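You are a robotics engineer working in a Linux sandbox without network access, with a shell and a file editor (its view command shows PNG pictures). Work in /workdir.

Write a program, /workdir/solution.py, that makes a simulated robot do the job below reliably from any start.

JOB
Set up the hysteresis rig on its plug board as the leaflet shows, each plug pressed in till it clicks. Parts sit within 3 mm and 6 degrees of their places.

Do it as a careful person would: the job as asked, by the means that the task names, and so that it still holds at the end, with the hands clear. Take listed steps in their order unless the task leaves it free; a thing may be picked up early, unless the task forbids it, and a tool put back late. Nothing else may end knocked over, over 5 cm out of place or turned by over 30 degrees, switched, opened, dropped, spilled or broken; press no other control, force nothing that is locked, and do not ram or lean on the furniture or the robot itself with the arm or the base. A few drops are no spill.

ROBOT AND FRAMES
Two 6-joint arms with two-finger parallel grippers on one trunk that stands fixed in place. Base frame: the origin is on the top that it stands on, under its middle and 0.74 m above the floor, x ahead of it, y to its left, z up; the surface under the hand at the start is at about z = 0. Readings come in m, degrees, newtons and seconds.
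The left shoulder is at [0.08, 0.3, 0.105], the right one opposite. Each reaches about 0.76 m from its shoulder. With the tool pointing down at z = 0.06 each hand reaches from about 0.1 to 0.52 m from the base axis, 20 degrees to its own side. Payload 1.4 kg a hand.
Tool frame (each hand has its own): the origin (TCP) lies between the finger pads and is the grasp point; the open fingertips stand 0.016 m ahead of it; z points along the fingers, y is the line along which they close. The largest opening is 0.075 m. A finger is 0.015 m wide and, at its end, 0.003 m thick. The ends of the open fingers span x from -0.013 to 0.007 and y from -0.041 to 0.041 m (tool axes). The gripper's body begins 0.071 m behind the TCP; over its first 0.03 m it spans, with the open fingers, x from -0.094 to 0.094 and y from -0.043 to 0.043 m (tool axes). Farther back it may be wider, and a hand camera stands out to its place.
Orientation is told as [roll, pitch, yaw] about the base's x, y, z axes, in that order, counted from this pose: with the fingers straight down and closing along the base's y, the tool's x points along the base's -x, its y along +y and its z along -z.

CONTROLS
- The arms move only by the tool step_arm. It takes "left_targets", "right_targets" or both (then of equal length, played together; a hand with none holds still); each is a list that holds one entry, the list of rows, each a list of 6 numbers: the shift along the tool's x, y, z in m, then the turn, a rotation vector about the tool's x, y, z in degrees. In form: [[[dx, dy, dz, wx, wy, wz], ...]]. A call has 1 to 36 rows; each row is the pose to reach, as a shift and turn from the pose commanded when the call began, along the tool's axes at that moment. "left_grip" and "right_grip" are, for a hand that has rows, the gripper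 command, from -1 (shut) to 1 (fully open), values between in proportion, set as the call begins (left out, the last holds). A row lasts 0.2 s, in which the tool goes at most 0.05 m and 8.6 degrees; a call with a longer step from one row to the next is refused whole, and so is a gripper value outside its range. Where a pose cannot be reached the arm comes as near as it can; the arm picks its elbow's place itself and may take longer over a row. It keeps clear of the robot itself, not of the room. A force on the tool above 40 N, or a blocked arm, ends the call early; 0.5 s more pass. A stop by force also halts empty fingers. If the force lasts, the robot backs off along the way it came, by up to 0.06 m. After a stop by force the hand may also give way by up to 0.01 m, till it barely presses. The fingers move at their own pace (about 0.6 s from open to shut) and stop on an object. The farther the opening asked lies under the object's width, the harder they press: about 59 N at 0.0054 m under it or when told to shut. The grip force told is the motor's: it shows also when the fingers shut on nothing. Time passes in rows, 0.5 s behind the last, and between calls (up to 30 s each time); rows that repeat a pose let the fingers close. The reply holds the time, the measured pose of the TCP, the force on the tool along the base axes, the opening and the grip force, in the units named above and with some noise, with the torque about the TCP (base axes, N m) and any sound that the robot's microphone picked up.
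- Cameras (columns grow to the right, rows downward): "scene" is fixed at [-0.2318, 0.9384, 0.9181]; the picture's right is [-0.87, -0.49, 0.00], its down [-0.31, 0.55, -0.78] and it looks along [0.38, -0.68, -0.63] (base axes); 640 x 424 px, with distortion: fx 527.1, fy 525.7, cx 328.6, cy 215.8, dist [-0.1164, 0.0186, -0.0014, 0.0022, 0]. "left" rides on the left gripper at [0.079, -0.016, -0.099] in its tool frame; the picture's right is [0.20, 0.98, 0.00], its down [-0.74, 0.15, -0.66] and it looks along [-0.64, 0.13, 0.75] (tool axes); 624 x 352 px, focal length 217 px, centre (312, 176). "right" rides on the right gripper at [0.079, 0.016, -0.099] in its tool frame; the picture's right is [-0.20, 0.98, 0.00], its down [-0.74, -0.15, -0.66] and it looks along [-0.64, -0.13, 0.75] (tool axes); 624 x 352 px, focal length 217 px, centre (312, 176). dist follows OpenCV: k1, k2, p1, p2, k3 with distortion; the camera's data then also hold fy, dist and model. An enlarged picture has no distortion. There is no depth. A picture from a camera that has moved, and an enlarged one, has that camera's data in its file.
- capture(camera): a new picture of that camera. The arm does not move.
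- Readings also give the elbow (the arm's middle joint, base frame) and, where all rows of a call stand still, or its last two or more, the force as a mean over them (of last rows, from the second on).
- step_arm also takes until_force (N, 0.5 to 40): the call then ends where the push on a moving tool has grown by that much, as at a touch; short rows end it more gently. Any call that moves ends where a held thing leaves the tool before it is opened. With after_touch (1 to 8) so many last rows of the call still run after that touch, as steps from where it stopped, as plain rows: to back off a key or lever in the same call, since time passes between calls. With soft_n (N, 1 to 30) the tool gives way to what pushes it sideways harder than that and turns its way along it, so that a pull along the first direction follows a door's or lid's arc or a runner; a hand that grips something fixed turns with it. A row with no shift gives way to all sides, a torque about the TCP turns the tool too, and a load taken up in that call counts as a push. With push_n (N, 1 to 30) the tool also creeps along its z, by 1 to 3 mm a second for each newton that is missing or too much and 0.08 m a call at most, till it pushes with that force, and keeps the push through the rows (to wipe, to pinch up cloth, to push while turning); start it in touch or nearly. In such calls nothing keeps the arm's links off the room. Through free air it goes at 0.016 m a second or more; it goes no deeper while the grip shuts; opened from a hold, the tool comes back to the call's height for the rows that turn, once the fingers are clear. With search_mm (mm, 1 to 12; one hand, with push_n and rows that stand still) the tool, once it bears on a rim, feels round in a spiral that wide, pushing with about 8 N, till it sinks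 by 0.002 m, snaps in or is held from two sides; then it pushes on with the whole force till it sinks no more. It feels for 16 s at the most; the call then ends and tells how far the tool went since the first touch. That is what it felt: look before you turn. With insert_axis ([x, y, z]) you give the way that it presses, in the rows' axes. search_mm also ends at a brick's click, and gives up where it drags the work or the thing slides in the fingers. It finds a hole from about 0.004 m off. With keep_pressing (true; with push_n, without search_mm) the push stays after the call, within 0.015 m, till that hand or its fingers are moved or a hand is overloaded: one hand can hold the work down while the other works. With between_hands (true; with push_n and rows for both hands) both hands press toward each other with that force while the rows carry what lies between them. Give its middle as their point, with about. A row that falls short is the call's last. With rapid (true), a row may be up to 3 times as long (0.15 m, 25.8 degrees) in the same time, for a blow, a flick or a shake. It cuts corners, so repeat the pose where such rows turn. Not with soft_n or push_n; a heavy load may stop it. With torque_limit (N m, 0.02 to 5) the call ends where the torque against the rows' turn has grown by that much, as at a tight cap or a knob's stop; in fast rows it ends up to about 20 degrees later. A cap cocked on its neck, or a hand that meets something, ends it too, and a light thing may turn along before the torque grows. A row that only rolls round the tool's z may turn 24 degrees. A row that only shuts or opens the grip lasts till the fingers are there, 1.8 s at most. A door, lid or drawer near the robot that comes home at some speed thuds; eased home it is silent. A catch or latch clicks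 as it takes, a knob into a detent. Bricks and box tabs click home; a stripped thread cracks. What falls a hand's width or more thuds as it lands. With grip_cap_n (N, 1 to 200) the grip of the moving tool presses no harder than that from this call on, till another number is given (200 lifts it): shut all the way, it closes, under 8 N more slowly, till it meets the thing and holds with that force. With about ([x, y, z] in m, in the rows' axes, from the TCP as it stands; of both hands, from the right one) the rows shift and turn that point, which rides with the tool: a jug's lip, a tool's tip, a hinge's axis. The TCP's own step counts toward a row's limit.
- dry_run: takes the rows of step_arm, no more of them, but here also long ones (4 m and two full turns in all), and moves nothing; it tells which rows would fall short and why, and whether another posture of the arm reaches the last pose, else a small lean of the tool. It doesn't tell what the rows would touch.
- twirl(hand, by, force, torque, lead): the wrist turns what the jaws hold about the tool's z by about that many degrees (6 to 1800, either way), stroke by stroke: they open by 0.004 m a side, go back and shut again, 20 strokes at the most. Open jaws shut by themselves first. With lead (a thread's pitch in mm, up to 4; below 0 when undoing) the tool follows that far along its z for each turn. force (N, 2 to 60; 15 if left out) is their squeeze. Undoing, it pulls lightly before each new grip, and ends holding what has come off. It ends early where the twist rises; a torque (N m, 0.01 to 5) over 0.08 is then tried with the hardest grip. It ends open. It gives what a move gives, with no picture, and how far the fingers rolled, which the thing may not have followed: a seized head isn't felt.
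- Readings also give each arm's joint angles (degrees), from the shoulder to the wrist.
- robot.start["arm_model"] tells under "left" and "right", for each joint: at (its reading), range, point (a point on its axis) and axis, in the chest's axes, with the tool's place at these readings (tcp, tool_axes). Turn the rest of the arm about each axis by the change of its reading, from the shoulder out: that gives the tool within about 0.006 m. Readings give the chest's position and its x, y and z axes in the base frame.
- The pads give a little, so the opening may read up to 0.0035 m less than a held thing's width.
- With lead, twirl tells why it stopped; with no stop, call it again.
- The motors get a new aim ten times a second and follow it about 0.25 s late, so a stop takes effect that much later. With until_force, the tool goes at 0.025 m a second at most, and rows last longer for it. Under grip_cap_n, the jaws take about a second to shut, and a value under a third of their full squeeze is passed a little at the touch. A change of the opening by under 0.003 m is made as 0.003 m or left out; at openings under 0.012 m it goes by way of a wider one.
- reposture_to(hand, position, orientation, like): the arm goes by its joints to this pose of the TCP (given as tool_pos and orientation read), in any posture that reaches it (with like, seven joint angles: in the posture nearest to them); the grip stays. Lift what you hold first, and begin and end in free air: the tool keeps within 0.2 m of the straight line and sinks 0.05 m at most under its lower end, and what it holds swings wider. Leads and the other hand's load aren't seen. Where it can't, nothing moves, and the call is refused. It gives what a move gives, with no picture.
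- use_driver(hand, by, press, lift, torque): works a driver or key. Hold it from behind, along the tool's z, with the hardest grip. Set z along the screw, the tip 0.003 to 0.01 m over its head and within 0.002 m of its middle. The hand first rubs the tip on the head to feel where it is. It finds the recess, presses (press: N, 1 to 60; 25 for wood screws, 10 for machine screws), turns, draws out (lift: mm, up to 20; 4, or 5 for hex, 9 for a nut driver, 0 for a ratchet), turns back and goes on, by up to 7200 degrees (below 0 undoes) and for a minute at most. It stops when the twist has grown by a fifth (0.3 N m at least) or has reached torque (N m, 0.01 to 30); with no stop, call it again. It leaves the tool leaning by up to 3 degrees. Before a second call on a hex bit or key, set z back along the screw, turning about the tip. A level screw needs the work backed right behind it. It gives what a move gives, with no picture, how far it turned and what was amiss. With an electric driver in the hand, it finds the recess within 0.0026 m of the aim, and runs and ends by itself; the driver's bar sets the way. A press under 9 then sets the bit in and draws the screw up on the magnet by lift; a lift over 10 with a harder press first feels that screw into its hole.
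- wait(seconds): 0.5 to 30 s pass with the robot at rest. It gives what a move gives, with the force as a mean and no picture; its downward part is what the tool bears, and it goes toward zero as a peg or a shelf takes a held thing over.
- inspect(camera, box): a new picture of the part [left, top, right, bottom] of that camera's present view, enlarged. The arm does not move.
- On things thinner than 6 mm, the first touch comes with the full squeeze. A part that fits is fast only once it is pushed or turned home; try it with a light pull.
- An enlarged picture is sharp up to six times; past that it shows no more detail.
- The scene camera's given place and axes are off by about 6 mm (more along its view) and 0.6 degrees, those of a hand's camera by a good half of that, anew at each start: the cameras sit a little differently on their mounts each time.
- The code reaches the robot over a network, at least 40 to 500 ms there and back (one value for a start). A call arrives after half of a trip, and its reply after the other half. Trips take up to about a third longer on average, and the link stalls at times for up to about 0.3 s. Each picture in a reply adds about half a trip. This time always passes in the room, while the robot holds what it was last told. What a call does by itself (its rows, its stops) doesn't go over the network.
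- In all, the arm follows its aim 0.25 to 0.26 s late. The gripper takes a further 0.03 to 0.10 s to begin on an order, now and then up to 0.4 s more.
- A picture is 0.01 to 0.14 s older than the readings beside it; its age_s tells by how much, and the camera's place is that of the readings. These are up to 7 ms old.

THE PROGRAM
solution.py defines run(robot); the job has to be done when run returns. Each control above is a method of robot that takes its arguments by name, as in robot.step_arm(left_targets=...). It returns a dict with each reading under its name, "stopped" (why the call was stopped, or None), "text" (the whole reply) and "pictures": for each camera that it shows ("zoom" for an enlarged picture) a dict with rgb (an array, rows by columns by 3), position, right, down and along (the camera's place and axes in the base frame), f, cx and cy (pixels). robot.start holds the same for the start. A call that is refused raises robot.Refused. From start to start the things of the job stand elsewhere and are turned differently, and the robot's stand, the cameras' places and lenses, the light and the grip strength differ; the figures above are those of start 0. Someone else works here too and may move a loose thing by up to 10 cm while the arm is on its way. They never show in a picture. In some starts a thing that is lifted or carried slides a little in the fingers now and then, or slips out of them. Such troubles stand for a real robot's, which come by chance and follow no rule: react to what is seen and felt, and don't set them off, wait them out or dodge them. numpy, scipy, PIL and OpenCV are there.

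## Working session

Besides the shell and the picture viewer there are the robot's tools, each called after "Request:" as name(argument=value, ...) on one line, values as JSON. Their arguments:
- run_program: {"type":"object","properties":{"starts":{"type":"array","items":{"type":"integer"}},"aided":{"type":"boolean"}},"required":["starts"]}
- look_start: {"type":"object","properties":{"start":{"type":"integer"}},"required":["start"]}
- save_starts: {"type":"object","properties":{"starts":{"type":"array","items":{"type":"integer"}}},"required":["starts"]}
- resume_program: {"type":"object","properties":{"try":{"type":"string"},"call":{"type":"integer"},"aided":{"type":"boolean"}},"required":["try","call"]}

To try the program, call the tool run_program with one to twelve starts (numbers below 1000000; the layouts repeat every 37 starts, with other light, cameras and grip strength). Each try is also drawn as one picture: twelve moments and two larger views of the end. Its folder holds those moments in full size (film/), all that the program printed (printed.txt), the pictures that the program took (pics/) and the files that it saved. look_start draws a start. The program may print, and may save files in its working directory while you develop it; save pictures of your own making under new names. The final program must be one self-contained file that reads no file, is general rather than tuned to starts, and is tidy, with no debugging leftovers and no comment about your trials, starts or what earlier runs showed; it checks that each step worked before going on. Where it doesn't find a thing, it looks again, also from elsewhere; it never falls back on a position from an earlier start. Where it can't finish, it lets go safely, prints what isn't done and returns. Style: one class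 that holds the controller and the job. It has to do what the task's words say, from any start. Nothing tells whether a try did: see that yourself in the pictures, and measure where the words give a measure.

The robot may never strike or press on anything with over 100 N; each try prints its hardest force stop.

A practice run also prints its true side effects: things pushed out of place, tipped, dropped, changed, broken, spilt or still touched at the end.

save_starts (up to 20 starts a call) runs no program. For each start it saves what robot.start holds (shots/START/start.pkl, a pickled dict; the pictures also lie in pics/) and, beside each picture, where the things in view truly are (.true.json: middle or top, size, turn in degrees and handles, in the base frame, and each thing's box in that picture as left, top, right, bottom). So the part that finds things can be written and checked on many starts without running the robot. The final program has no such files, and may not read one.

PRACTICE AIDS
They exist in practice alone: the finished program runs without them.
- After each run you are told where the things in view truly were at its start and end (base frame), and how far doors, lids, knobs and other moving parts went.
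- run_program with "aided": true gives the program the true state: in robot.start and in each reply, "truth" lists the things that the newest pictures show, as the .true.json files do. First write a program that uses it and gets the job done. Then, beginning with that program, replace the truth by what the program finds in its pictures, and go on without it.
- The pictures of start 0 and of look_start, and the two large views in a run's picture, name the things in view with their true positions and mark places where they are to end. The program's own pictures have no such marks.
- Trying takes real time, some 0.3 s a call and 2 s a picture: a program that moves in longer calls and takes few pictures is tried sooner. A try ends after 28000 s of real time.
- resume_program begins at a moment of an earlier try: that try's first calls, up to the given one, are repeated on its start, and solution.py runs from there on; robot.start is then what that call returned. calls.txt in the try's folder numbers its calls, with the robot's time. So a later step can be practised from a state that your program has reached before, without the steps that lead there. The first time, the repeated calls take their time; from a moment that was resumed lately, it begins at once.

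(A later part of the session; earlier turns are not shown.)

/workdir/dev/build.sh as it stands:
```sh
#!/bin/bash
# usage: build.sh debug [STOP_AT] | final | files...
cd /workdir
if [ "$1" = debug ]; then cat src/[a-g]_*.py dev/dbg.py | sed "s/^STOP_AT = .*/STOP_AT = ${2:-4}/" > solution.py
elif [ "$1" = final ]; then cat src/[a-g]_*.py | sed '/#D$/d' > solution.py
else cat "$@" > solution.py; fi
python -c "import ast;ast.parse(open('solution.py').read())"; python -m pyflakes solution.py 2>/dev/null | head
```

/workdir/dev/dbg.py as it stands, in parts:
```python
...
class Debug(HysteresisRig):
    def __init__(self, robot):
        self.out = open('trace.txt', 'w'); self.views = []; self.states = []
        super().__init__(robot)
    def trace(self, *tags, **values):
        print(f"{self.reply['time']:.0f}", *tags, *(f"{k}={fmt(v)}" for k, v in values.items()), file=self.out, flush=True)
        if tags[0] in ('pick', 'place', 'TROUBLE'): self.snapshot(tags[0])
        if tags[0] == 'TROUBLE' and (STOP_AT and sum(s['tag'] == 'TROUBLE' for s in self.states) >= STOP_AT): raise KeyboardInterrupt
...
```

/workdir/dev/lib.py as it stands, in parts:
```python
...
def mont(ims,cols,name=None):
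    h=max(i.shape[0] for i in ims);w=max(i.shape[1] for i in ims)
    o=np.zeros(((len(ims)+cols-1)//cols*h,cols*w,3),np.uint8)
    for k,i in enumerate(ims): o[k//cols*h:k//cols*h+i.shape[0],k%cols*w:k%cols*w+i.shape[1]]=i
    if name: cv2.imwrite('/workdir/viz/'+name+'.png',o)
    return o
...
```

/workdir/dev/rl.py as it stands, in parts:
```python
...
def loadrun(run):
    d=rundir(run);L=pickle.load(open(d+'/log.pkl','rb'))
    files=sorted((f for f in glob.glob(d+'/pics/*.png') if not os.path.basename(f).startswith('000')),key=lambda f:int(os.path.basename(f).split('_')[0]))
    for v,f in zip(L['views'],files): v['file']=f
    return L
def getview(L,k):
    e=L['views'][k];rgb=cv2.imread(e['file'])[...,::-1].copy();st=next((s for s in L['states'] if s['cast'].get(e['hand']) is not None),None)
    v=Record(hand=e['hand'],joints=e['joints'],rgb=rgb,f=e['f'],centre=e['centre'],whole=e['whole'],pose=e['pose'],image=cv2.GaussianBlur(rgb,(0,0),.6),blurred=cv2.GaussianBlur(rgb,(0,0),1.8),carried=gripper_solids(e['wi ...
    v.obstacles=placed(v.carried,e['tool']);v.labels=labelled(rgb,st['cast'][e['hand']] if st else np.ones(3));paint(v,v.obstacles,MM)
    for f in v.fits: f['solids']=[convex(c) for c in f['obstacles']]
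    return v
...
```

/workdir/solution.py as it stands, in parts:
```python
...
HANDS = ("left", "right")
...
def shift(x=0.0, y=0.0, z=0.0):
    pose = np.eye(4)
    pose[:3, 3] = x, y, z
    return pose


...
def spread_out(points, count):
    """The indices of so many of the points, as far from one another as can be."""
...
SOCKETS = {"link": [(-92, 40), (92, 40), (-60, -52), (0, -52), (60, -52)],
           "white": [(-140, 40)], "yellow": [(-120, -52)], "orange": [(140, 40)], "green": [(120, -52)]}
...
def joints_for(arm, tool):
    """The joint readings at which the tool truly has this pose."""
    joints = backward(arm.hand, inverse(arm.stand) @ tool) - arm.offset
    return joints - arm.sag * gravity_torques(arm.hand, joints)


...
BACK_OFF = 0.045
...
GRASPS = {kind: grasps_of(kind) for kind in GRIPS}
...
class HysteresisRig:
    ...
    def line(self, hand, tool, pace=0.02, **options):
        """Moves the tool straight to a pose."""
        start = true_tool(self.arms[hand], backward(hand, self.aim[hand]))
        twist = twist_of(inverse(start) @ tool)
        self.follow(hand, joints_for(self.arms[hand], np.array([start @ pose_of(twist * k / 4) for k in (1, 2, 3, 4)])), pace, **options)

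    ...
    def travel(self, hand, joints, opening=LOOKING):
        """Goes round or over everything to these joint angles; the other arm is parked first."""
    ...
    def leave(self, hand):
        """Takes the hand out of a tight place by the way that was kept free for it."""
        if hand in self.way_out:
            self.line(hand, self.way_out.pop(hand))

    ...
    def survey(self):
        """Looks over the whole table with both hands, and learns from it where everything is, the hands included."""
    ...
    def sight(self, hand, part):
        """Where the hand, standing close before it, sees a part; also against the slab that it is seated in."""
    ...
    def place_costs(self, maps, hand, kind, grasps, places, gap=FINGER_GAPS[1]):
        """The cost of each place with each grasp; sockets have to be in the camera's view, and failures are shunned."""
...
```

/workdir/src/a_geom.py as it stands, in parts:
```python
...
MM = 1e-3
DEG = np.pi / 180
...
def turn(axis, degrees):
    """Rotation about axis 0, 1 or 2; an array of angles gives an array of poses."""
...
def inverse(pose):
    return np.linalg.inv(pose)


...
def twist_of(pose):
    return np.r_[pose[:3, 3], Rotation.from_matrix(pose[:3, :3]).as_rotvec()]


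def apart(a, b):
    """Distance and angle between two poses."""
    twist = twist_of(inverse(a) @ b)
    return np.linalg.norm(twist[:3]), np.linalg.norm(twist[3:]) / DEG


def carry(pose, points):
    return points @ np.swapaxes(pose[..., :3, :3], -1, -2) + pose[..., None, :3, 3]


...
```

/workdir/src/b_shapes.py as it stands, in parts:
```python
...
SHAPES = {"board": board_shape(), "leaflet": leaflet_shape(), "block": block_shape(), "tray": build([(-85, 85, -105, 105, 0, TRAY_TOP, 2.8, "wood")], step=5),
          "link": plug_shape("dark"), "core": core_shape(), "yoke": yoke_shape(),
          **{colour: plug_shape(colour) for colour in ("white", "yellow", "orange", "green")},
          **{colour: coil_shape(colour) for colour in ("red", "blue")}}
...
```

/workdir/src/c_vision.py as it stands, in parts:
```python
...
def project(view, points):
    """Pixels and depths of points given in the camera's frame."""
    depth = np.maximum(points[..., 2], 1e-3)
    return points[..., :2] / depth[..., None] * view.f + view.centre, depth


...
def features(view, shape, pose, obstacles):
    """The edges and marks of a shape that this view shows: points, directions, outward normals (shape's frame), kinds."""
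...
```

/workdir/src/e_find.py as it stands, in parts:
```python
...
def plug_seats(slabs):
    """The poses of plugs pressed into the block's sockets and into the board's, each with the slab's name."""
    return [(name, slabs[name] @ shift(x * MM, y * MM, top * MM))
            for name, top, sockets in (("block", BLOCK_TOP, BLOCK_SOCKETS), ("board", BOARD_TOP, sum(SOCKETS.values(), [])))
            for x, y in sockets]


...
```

View /workdir/viz/f.png

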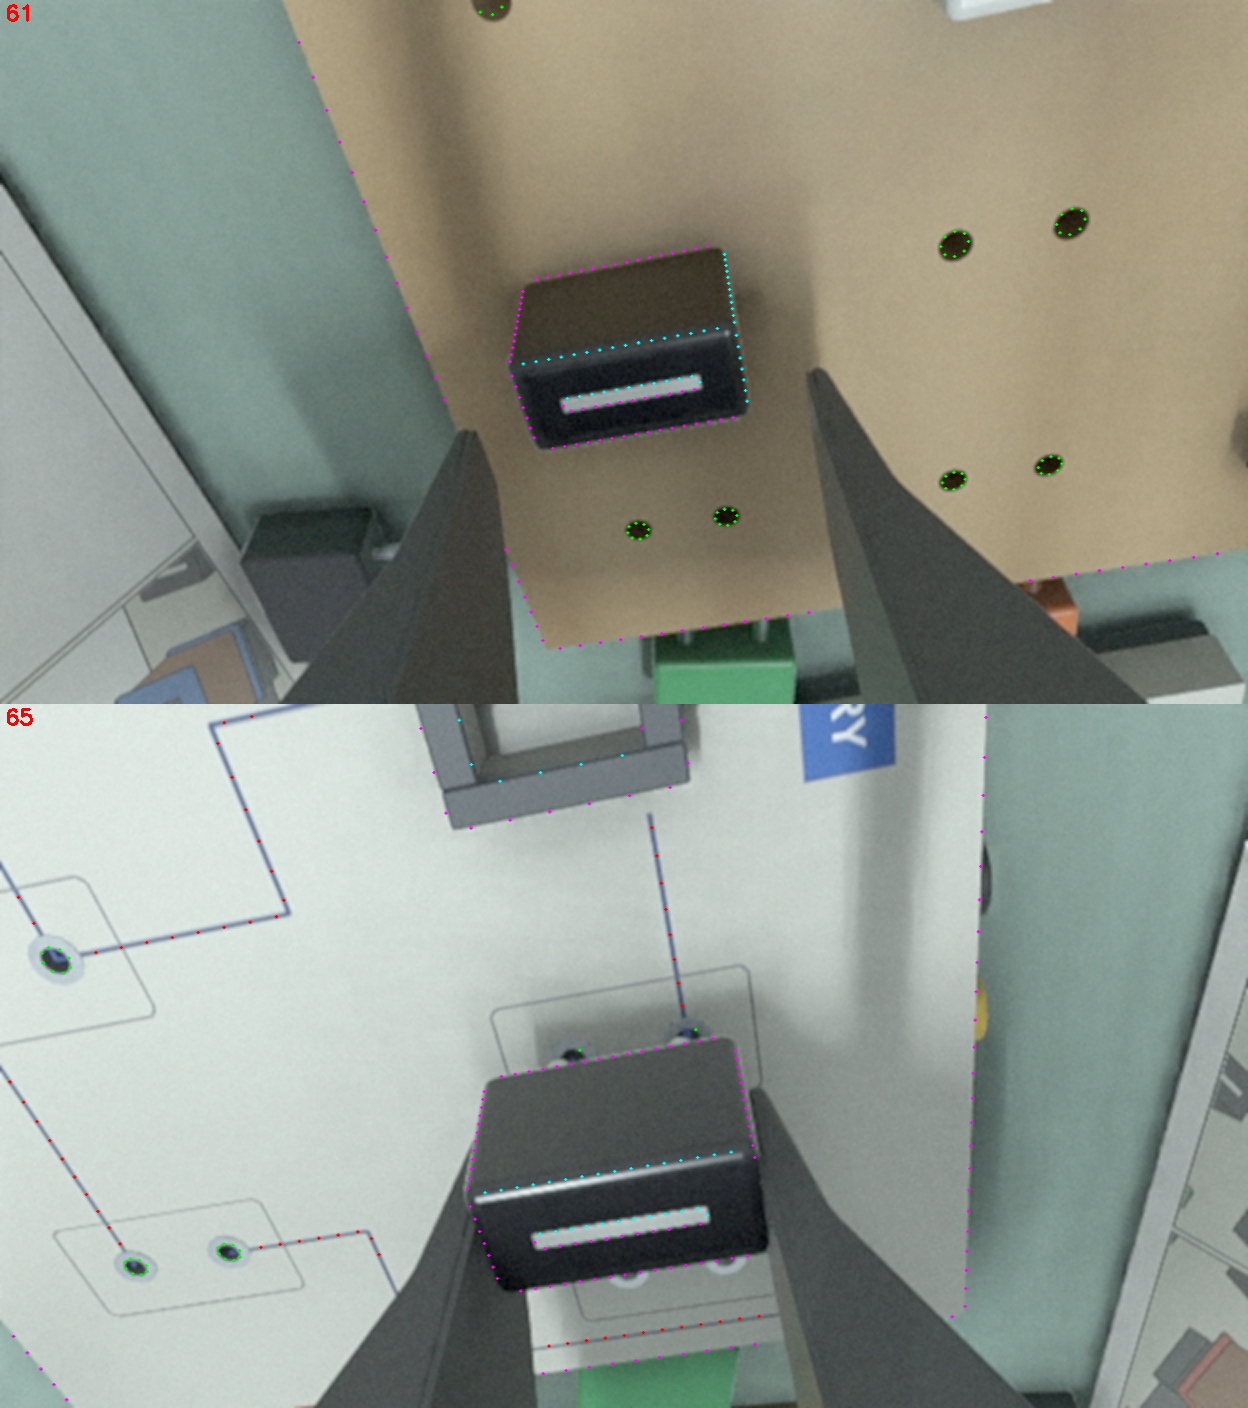

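```bash
cd /workdir && cat > dev/b1.py <<'E'
exec(open('/workdir/dev/rl.py').read())
ims=[]
for run,ks in (('015_start1',(55,61,59)),('015_start2',(55,))):
  L=loadrun(run)
  for k in ks:
    v=getview(L,k);slab,part=v.fits[0],v.fits[1]
    seats=[s@turn(2,a) for n,s in plug_seats({'block':slab['pose'],'board':slab['pose']}) if n==slab['kind'] for a in (0,180)]
    T=min(seats,key=lambda s:apart(s,part['pose'])[0]+apart(s,part['pose'])[1]*1e-4)
    print(k,slab['kind'],part['kind'],twist_of(inverse(T)@part['pose'])/(MM,MM,MM,DEG,DEG,DEG))
    c=project(v,carry(inverse(v.pose)@T,np.array([[0,0,.014]])))[0][0].astype(int)
    S=4;im=cv2.resize((255*(v.rgb[...,::-1]/255.)**.6).astype('u1'),None,fx=S,fy=S,interpolation=cv2.INTER_CUBIC)
    f=features(v,SHAPES[part['kind']],T,part['solids']+v.obstacles);px,_=project(v,carry(inverse(v.pose)@T,f.point))
    for p,kk in zip(px,f.kind): cv2.circle(im,tuple(np.round(((p+.5)*S-.5)*16).astype(int)),24,[(255,0,255),(255,255,0),(0,255,0),(0,0,255)][int(kk)],-1,cv2.LINE_AA,4)
    ims.append(im[max(c[1]-75,0)*S:(c[1]+75)*S,max(c[0]-80,0)*S:(c[0]+80)*S])
mont(ims,2,'f')
E
python dev/b1.py
```

```text
55 block link [ 0.35 -2.29 -2.53  0.89 -0.54 -0.11]
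61 block link [ 1.53  0.05 -3.34  0.2   1.95 -0.06]
59 board link [-0.03 -1.62 -1.56  0.47 -0.43 -0.11]
55 block link [-0.02 -0.55 -1.05 -0.07  1.18  0.71]
```

View /workdir/viz/f.png

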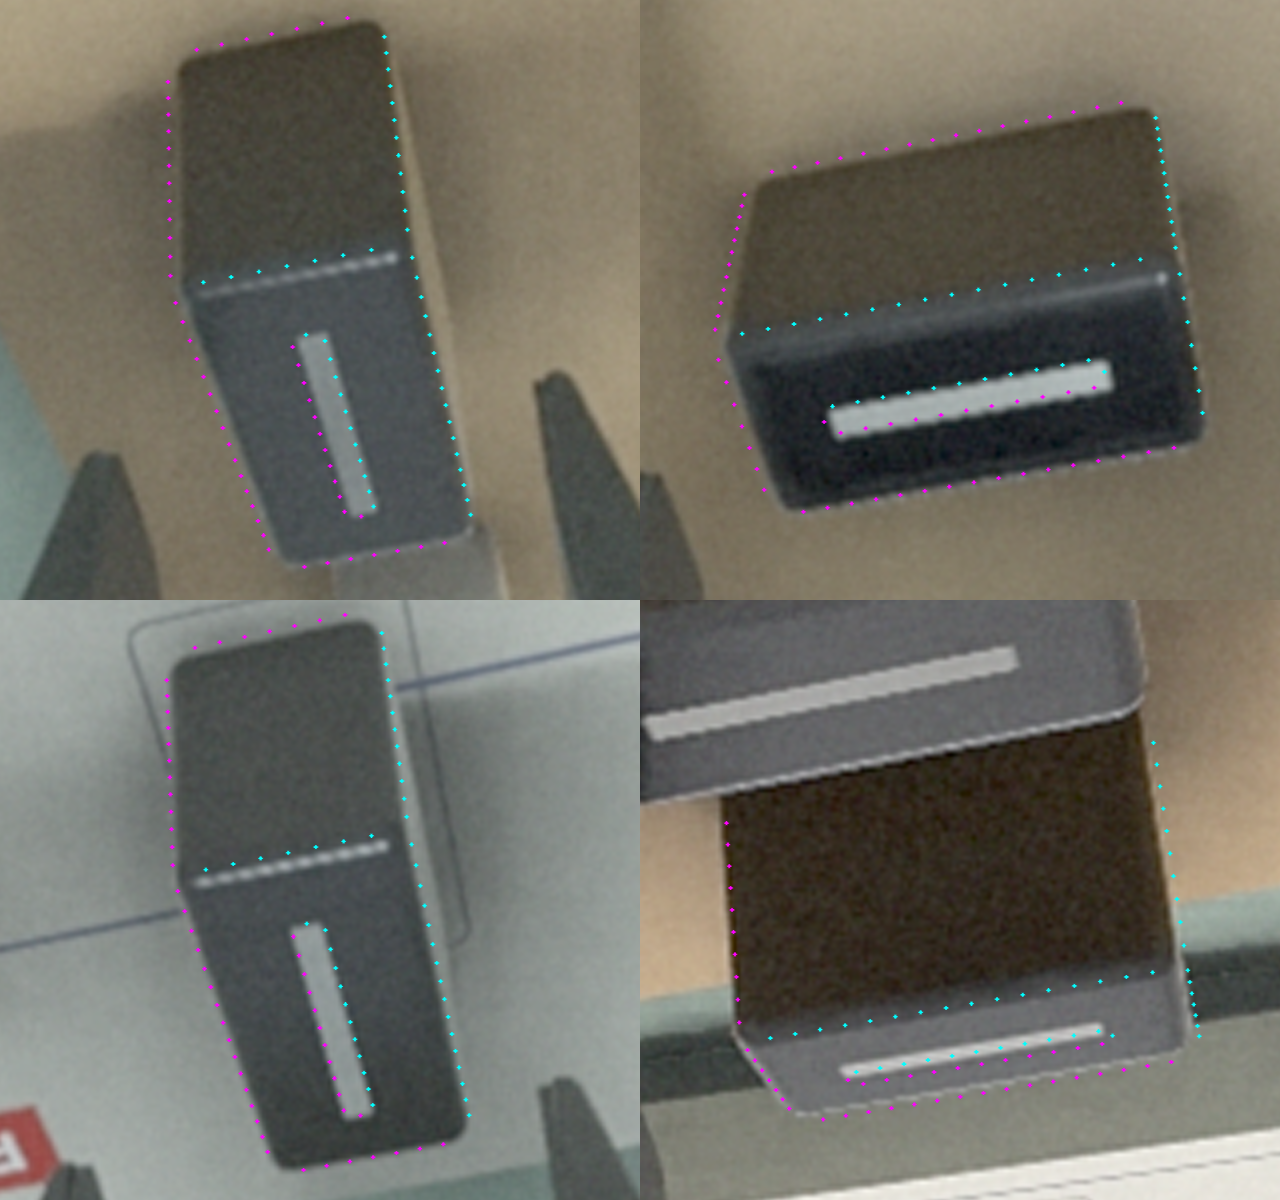

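```bash
cd /workdir && cat > dev/x6.py <<'E'
class Calib(Debug):
    def work(self):
        self.survey()
        for part in list(self.parts):
            if part.kind in SOCKETS and not part.on and self.rng.random() < .6: continue
            heights, maps = self.maps(part); g = GRASPS[part.kind]
            costs = np.array([self.place_costs(maps, hand, part.kind, g, [part])[0] for hand in HANDS])
            h = costs.min(1).argmin(); hand = HANDS[h]; ok = np.flatnonzero(costs[h] < costs[h].min() + 1.2)
            if not np.isfinite(costs[h].min()): continue
            keep = part.pose
            for i in ok[spread_out(g.tool[ok][:, :3, 0] + g.tool[ok][:, :3, 2], min(len(ok), 2 if part.kind in SOCKETS else 3))]:
                try:
                    tool = part.pose @ g.tool[i]
                    self.travel(hand, joints_for(self.arms[hand], tool @ shift(z=-BACK_OFF)), .055)
                    self.way_out[hand] = tool @ shift(z=-BACK_OFF)
                    self.line(hand, tool @ shift(z=-.024))
                    self.sight(hand, part); part.pose = keep
                except RuntimeError as e: self.trace('ERR', e)
                try: self.leave(hand)
                except RuntimeError as e: self.trace('ERR', e)
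Debug = Calib
E
bash dev/build.sh debug 2; cat dev/x6.py >> solution.py; sed -i 's/^        super().__init__(robot)/        HysteresisRig.__init__(self, robot)/' dev/dbg.py; grep -n "startswith" dev/dbg.py | cut -c1-250; grep -n "^NAMES\|^SURE" src/*.py | head; cat src/e_find.py
```

```text
24:        r = self.reply; extra = ' | '.join(l for l in r['text'].split('\n') if l and not l.startswith(('left_', 'right_', 'chest', 'time')))
src/e_find.py:4:SURE, DOUBTFUL = 0.47, 0.2
src/g_rig.py:17:NAMES = {"link": "link plug", "white": "fuse plug", "yellow": "yellow resistor plug", "orange": "orange resistor plug",
# ---------------------------------------------------------------- finding things

CELL = 0.004
SURE, DOUBTFUL = 0.47, 0.2
PART_COUNTS = {"core": 1, "yoke": 1, "red": 1, "blue": 1, "orange": 1, "yellow": 1, "green": 1, "white": 1, "link": 5}
LEVELS = (0.009, 0.02, 0.032, 0.044)
FLOOR_PLAN = np.moveaxis(np.mgrid[0.1:0.62:CELL, -0.66:0.66:CELL], 0, -1)
UPRIGHTS = np.array([np.eye(4), turn(1, 180), turn(1, 90), turn(1, -90), turn(0, 90), turn(0, -90)])


def tally(views, points, solids=(), paper=()):
    """How much the views see of each colour at each point; white that may be the paper behind it is kept apart."""
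    counts = np.zeros((len(points), len(LABEL)), np.float32)
    for view in views:
        eye = view.pose[:3, 3]
        pixels, depth = project(view, carry(inverse(view.pose), points))
        label = labels_at(view, pixels)
        seen = np.flatnonzero((label != LABEL["unseen"]) & (depth > 0.05) & (depth < 0.7))
        seen = seen[~hidden(eye, points[seen], solids)]
        white = seen[label[seen] == LABEL["white"]]
        label[white[hidden(eye, 3 * points[white] - 2 * eye, paper, 4 * MM)]] = LABEL["paper"]
        counts[seen, label[seen]] += np.minimum(view.f / depth[seen] / 1200, 1)
    return counts


def slab_guesses(views, name, planes, yaws):
    """The likeliest places of a flat, plain rectangle whose top lies in one of the planes, best first."""
    cell, (half_x, half_y) = 0.007, SHAPES[name].half[:2]
    grid = np.moveaxis(np.mgrid[-0.75:0.75:cell, -0.75:0.75:cell, 0:1], 0, -1)[:, :, 0]
    patch = np.moveaxis(np.mgrid[-40:41, -40:41, 0:1], 0, -1)[:, :, 0] * cell
    guesses = []
    for plane in planes:
        counts = tally(views, carry(plane, grid.reshape(-1, 3)))
        evidence = (counts[:, SHAPES[name].colours[0]] - counts[:, LABEL["table"]]) / (counts.sum(1) + 0.2)
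        for yaw in yaws:
            beyond = (abs(carry(turn(2, -yaw), patch)[..., :2]) - (half_x, half_y)).max(2)
            template = np.where(beyond < 0, 1.0, -1.5 * (beyond < 0.028))
            score = cv2.filter2D(evidence.reshape(grid.shape[:2]), -1, template / (beyond < 0).sum(), borderType=cv2.BORDER_CONSTANT)
            if name == "leaflet":
                score[:, abs(grid[0, :, 1]) > 0.01] = -9
            for i, j in np.argwhere((score == cv2.dilate(score, np.ones((15, 15)))) & (score > 0.2)):
                guesses.append((score[i, j], plane @ shift(*grid[i, j]) @ turn(2, yaw) @ shift(z=-SHAPES[name].solids[0].corners[:, 2].max())))
    kept = []
    for _, pose in sorted(guesses, key=lambda guess: -guess[0]):
        if pose[0, 3] < (0.75 if name == "leaflet" else 0.5) and all(apart(pose, other)[0] > 0.12 for other in kept):
            kept.append(pose)
    return kept


def solids_of(slabs, parts):
    return ([solid for name, pose in slabs.items() for solid in placed(SHAPES[name].solids, pose)]
            + [solid for part in parts for solid in placed(SHAPES[part.kind].solids, part.pose)])


def colour_map(views, slabs, parts):
    """For each colour, the share of the views that see it, in every cell of the table at a few heights."""
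    paper = placed(SHAPES["board"].solids[:1], slabs["board"]) + placed(SHAPES["leaflet"].solids, slabs["leaflet"])
    points = np.concatenate([np.c_[FLOOR_PLAN.reshape(-1, 2), np.full(FLOOR_PLAN.size // 2, z)] for z in LEVELS])
    counts = tally(views, points, solids_of(slabs, parts), paper)
    total = counts.sum(1, keepdims=True) + 0.25
    shares = counts / total
    shares[:, LABEL["white"]] = counts[:, LABEL["white"]] / (total[:, 0] - 0.8 * counts[:, LABEL["paper"]])
    return Record(points=points, shares=shares)


def spots(colours, kind, taken):
    """The places where the colours suggest a part of this kind, likeliest first."""
    share = colours.shares[:, SHAPES[kind].colours[0]].copy()
    likely = np.flatnonzero(share > 0.2)
    if len(likely):
        share[likely[clearance(colours.points[likely], taken) < 4 * MM]] = 0
    share = share.reshape(len(LEVELS), *FLOOR_PLAN.shape[:2])
    size = SHAPES[kind].half.max() / CELL
    plan = np.minimum(share.max(0) / 0.8, 1) ** 3
    inner, outer = cv2.GaussianBlur(plan, (0, 0), 0.55 * size), cv2.GaussianBlur(plan, (0, 0), 1.6 * size)
    score = inner - 1.3 * outer
    found = []
    for i, j in np.argwhere((score == cv2.dilate(score, np.ones((7, 7)))) & (score > 0.04)):
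        column = share[:, max(i - 3, 0):i + 4, max(j - 3, 0):j + 4].sum((1, 2)) ** 4
        found.append((score[i, j], np.r_[FLOOR_PLAN[i, j], column @ LEVELS / (column.sum() + 1e-9)]))
    return [spot for _, spot in sorted(found, key=lambda entry: -entry[0])]


def best_views(views, point, solids, count):
    """The sharpest views of a point, each from another side."""
    ranked = []
    for view in views:
        pixel, depth = project(view, carry(inverse(view.pose), point[None]))
        if (0.06 < depth[0] < 0.7 and in_picture(view, pixel, 0.012 * view.f / depth[0])[0]
                and labels_at(view, pixel)[0] != LABEL["unseen"] and not hidden(view.pose[:3, 3], point[None], solids, 0, 0.012)[0]):
            ranked.append((view.f / depth[0], view))
    chosen = []
    for _, view in sorted(ranked, key=lambda entry: -entry[0]):
        if all(np.linalg.norm(view.pose[:3, 3] - other.pose[:3, 3]) > 0.01 for other in chosen):
            chosen.append(view)
    return chosen[:count]


def ground_height(points, slabs):
    """The height of what lies under each point; the slabs' sides are taken as steep slopes."""
    height = np.zeros(points.shape[:-1])
    for name, top in (("tray", TRAY_TOP), ("block", BLOCK_TOP), ("board", BOARD_TOP)):
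        inside = (SHAPES[name].half[:2] - abs(carry(inverse(slabs[name]), points)[..., :2])).min(-1)
        height = np.maximum(height, np.minimum(2 * (inside - 1.5 * MM), top * MM))
    return height


def plug_seats(slabs):
    """The poses of plugs pressed into the block's sockets and into the board's, each with the slab's name."""
    return [(name, slabs[name] @ shift(x * MM, y * MM, top * MM))
            for name, top, sockets in (("block", BLOCK_TOP, BLOCK_SOCKETS), ("board", BOARD_TOP, sum(SOCKETS.values(), [])))
            for x, y in sockets]


def unsteadiness(shape, pose, solids):
    """By how many millimetres a loose part in this pose would float, cut into something or overhang its support."""
    points = carry(pose, shape.skin)
    gaps = np.minimum(clearance(points, solids), points[:, 2])
    touching = points[gaps < max(gaps.min(), 0) + 2.5 * MM] - carry(pose, shape.middle[None])
    overhanging = -(touching @ turn(2, np.arange(0, 360, 15))[:, :3, 0].T).max(0).min()
    return (max(abs(gaps.min()) - 1.5 * MM, 0) + max(overhanging - 2 * MM, 0)) / MM


def lookalikes(kind, pose):
    """Other poses in which the part fills much the same space."""
    middle = SHAPES[kind].middle
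    turns = [turn(0, 180)] + [turn(0, 90), turn(0, -90)] * (kind in SOCKETS)
    if kind == "core":
        turns += [turn(1, 90), turn(1, -90)]
    return [pose @ shift(*middle) @ change @ shift(*-middle) for change in turns]


def recognise(views, kind, spot, slabs, solids, rng, hints=()):
    """The pose near this spot in which a part of this kind explains the pictures best, or None."""
    shape = SHAPES[kind]
    views = best_views(views, spot, solids, 6)
    if len(views) < 2:
        return None
    near = [s for s in solids if clearance(spot[None], [s])[0] < 0.05 or kind not in SOCKETS]
    own = np.isin(np.arange(len(LABEL)), [shape.colours[0], LABEL["unseen"]])
    distances = []
    for view in views:
        size = 2 * round(0.002 * view.f / np.linalg.norm(view.pose[:3, 3] - spot)) + 1
        inside = cv2.morphologyEx(own[view.labels].astype(np.uint8), cv2.MORPH_CLOSE, np.ones((size, size), np.uint8))
        distances.append(np.pad(cv2.distanceTransform(1 - inside, cv2.DIST_L2, 3)[1:-1, 1:-1], 1))

    def mismatch(poses):
        """How badly the part would match the patch of its colour in the pictures: about 0 at best."""
        inner, outer, costs = carry(poses, shape.inner), carry(poses, shape.outer), []
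        for view, distance in zip(views, distances):
            beyond = []
            for points in (inner, outer):
                pixels, depth = project(view, carry(inverse(view.pose), points))
                beyond.append(np.clip((sample(distance, pixels) - 1) * depth / view.f / (3 * MM), 0, 1))
            out = beyond[0] > 0.25
            beyond[0][out] = np.where(hidden(view.pose[:3, 3], inner[out], near), 0.25, beyond[0][out])
            costs.append(beyond[0].mean(1) + 0.6 * np.maximum(0.55 - beyond[1].mean(1), -0.05))
        return np.mean(np.sort(costs, axis=0)[:max(2, len(views) - 1)], axis=0)

    def scattered(poses, millimetres, yaw, tilt):
        """The poses shaken by about so much, and set down on the ground."""
        change = turn(2, rng.normal(0, yaw, len(poses)))
        for axis in (0, 1):
            change = change @ turn(axis, rng.normal(0, tilt, len(poses)) * (rng.random(len(poses)) < 0.5))
        middles = carry(poses, shape.middle[None])[:, 0]
        poses = change @ poses
        poses[:, :3, 3] += middles + rng.normal(0, millimetres * MM, middles.shape) - carry(poses, shape.middle[None])[:, 0]
        points = carry(poses, shape.outline)
        poses[:, 2, 3] += (ground_height(points, slabs) - points[..., 2]).max(1)
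        return poses

    def distinct(poses, count):
        kept, outlines = [], []
        for pose in poses[np.argsort(mismatch(poses))[:400]]:
            outline = carry(pose, shape.outline)
            if len(kept) < count and all(np.linalg.norm(outline[::4, None] - other, axis=2).min(1).max() > 9 * MM for other in outlines):
                kept.append(pose)
                outlines.append(outline)
        return np.array(kept)

    def tried(pose):
        found = fit(views, shape, pose, stiffness(3, 6), (4, 2.5, 1.5, 1), solids, stiffness(0.5, 0.3))
        misfit = mismatch(found.pose[None])[0] + min(unsteadiness(shape, found.pose, solids) / 25, 0.3)
        found.kind, found.on, found.merit = kind, None, found.score - misfit
        found.evidence = (found.merit - 0.15) * found.count ** 0.5
        return found

    count = 2400
    tilts = rng.normal(0, np.where(np.arange(count) % 2, 3, 35))
    starts = (shift(*spot) @ turn(2, rng.uniform(0, 360, count)) @ turn(0, tilts) @ turn(2, 90 * rng.integers(0, 2, count))
              @ UPRIGHTS[rng.integers(0, 6, count)] @ shift(*-shape.middle))
    spread = 4 if kind in SOCKETS else 9
    poses = distinct(scattered(starts, spread, 0, 0), 12)
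    for size, count in ((1, 8), (0.5, 5)):
        poses = distinct(np.r_[poses, scattered(np.repeat(poses, 60, 0), size * spread * 0.6, size * 12, size * 12)], count)
    best = max(map(tried, [*poses, *hints]), key=lambda trial: trial.evidence)
    others = [best.pose] + lookalikes(kind, best.pose) if best.merit > 0 else []
    return max([best, *map(tried, others)], key=lambda trial: trial.evidence)


def seated_plug(views, name, seat, solids):
    """The plug that the pictures show in this socket, or None."""
    inside = carry(seat, np.mgrid[-4:5:8, -12:13:6, 16:25:8].reshape(3, -1).T * MM)
    counts = tally(views, inside, solids).sum(0)
    kind = max(SOCKETS, key=lambda kind: counts[SHAPES[kind].colours[0]])
    if counts[SHAPES[kind].colours[0]] < 0.3 * counts.sum():
        return None
    found = fit(best_views(views, inside.mean(0), solids, 6), SHAPES[kind], seat, stiffness(0.4, 0.7), (3, 2, 1), solids, stiffness(0.7, 0.3))
    found.kind, found.on, found.merit = kind, name, found.score + 0.1
    return found if found.score > 0.42 else None


def find_parts(views, colours, slabs, known, former, rng):
    """The parts that the pictures show besides the known ones; they are sought first where they formerly were."""
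    def solids(things):
        return solids_of(slabs, known + things)

    def lacking(kind):
        return wanted[kind] - sum(thing.kind == kind and thing.merit > SURE for thing in found)

    wanted = {kind: count - sum(thing.kind == kind for thing in known) for kind, count in PART_COUNTS.items()}
    found = []
    for name, seat in plug_seats(slabs):
        if all(apart(seat, thing.pose)[0] > 0.02 for thing in known):
            plug = seated_plug(views, name, seat, solids(found))
            if plug and lacking(plug.kind) > 0:
                found.append(plug)
    for old in former:
        if lacking(old.kind) > 0 and all(np.linalg.norm(middle_of(old) - middle_of(other)) > 0.017 for other in known + found):
            thing = recognise(views, old.kind, middle_of(old), slabs, solids(found), rng, [old.pose])
            if thing and thing.merit > SURE:
                found.append(thing)
    for attempt, kind in itertools.product(range(3), PART_COUNTS):
        if lacking(kind) <= 0:
            continue
        doubtful = [thing for thing in found if thing.kind == kind and thing.merit <= SURE]
        found = [thing for thing in found if thing.kind != kind or thing.merit > SURE]
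        for spot in spots(colours, kind, solids(found))[:lacking(kind) + 3 + attempt]:
            thing = recognise(views, kind, spot, slabs, solids(found), rng) if lacking(kind) > 0 else None
            if thing and thing.merit > DOUBTFUL:
                (found if thing.merit > SURE else doubtful).append(thing)
        for thing in sorted(doubtful, key=lambda thing: -thing.merit):
            room = sum(other.kind == kind for other in found) < wanted[kind]
            if room and all(np.linalg.norm(middle_of(thing) - middle_of(other)) > 0.017 for other in found):
                found.append(thing)
    return found


def middle_of(thing):
    return carry(thing.pose, SHAPES[thing.kind].middle[None])[0]


def settled(kind, pose, slabs):
    """The pose set level on the ground if it nearly is; a coil counts as upright whichever end is up."""
    shape = SHAPES[kind]
    if kind in COILS and pose[2, 2] < -0.7:
        pose = pose @ turn(0, 180)
    axis = abs(pose[2, :3]).argmax()
    lean = np.cross(pose[2, :3], np.eye(3)[axis] * np.sign(pose[2, axis]))
    level = pose @ shift(*shape.middle) @ pose_of(np.r_[0, 0, 0, -unit(lean) * np.arcsin(np.linalg.norm(lean))]) @ shift(*-shape.middle)
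    points = carry(level, shape.outline)
    lowest = points[points[:, 2] < points[:, 2].min() + 2 * MM]
    ground = ground_height(lowest, slabs)
    rise = np.median(ground) - points[:, 2].min()
    if np.linalg.norm(lean) > 0.14 or abs(rise) > 4 * MM or (abs(ground - np.median(ground)) > MM).mean() > 0.2:
        return pose
    return shift(z=rise) @ level
```

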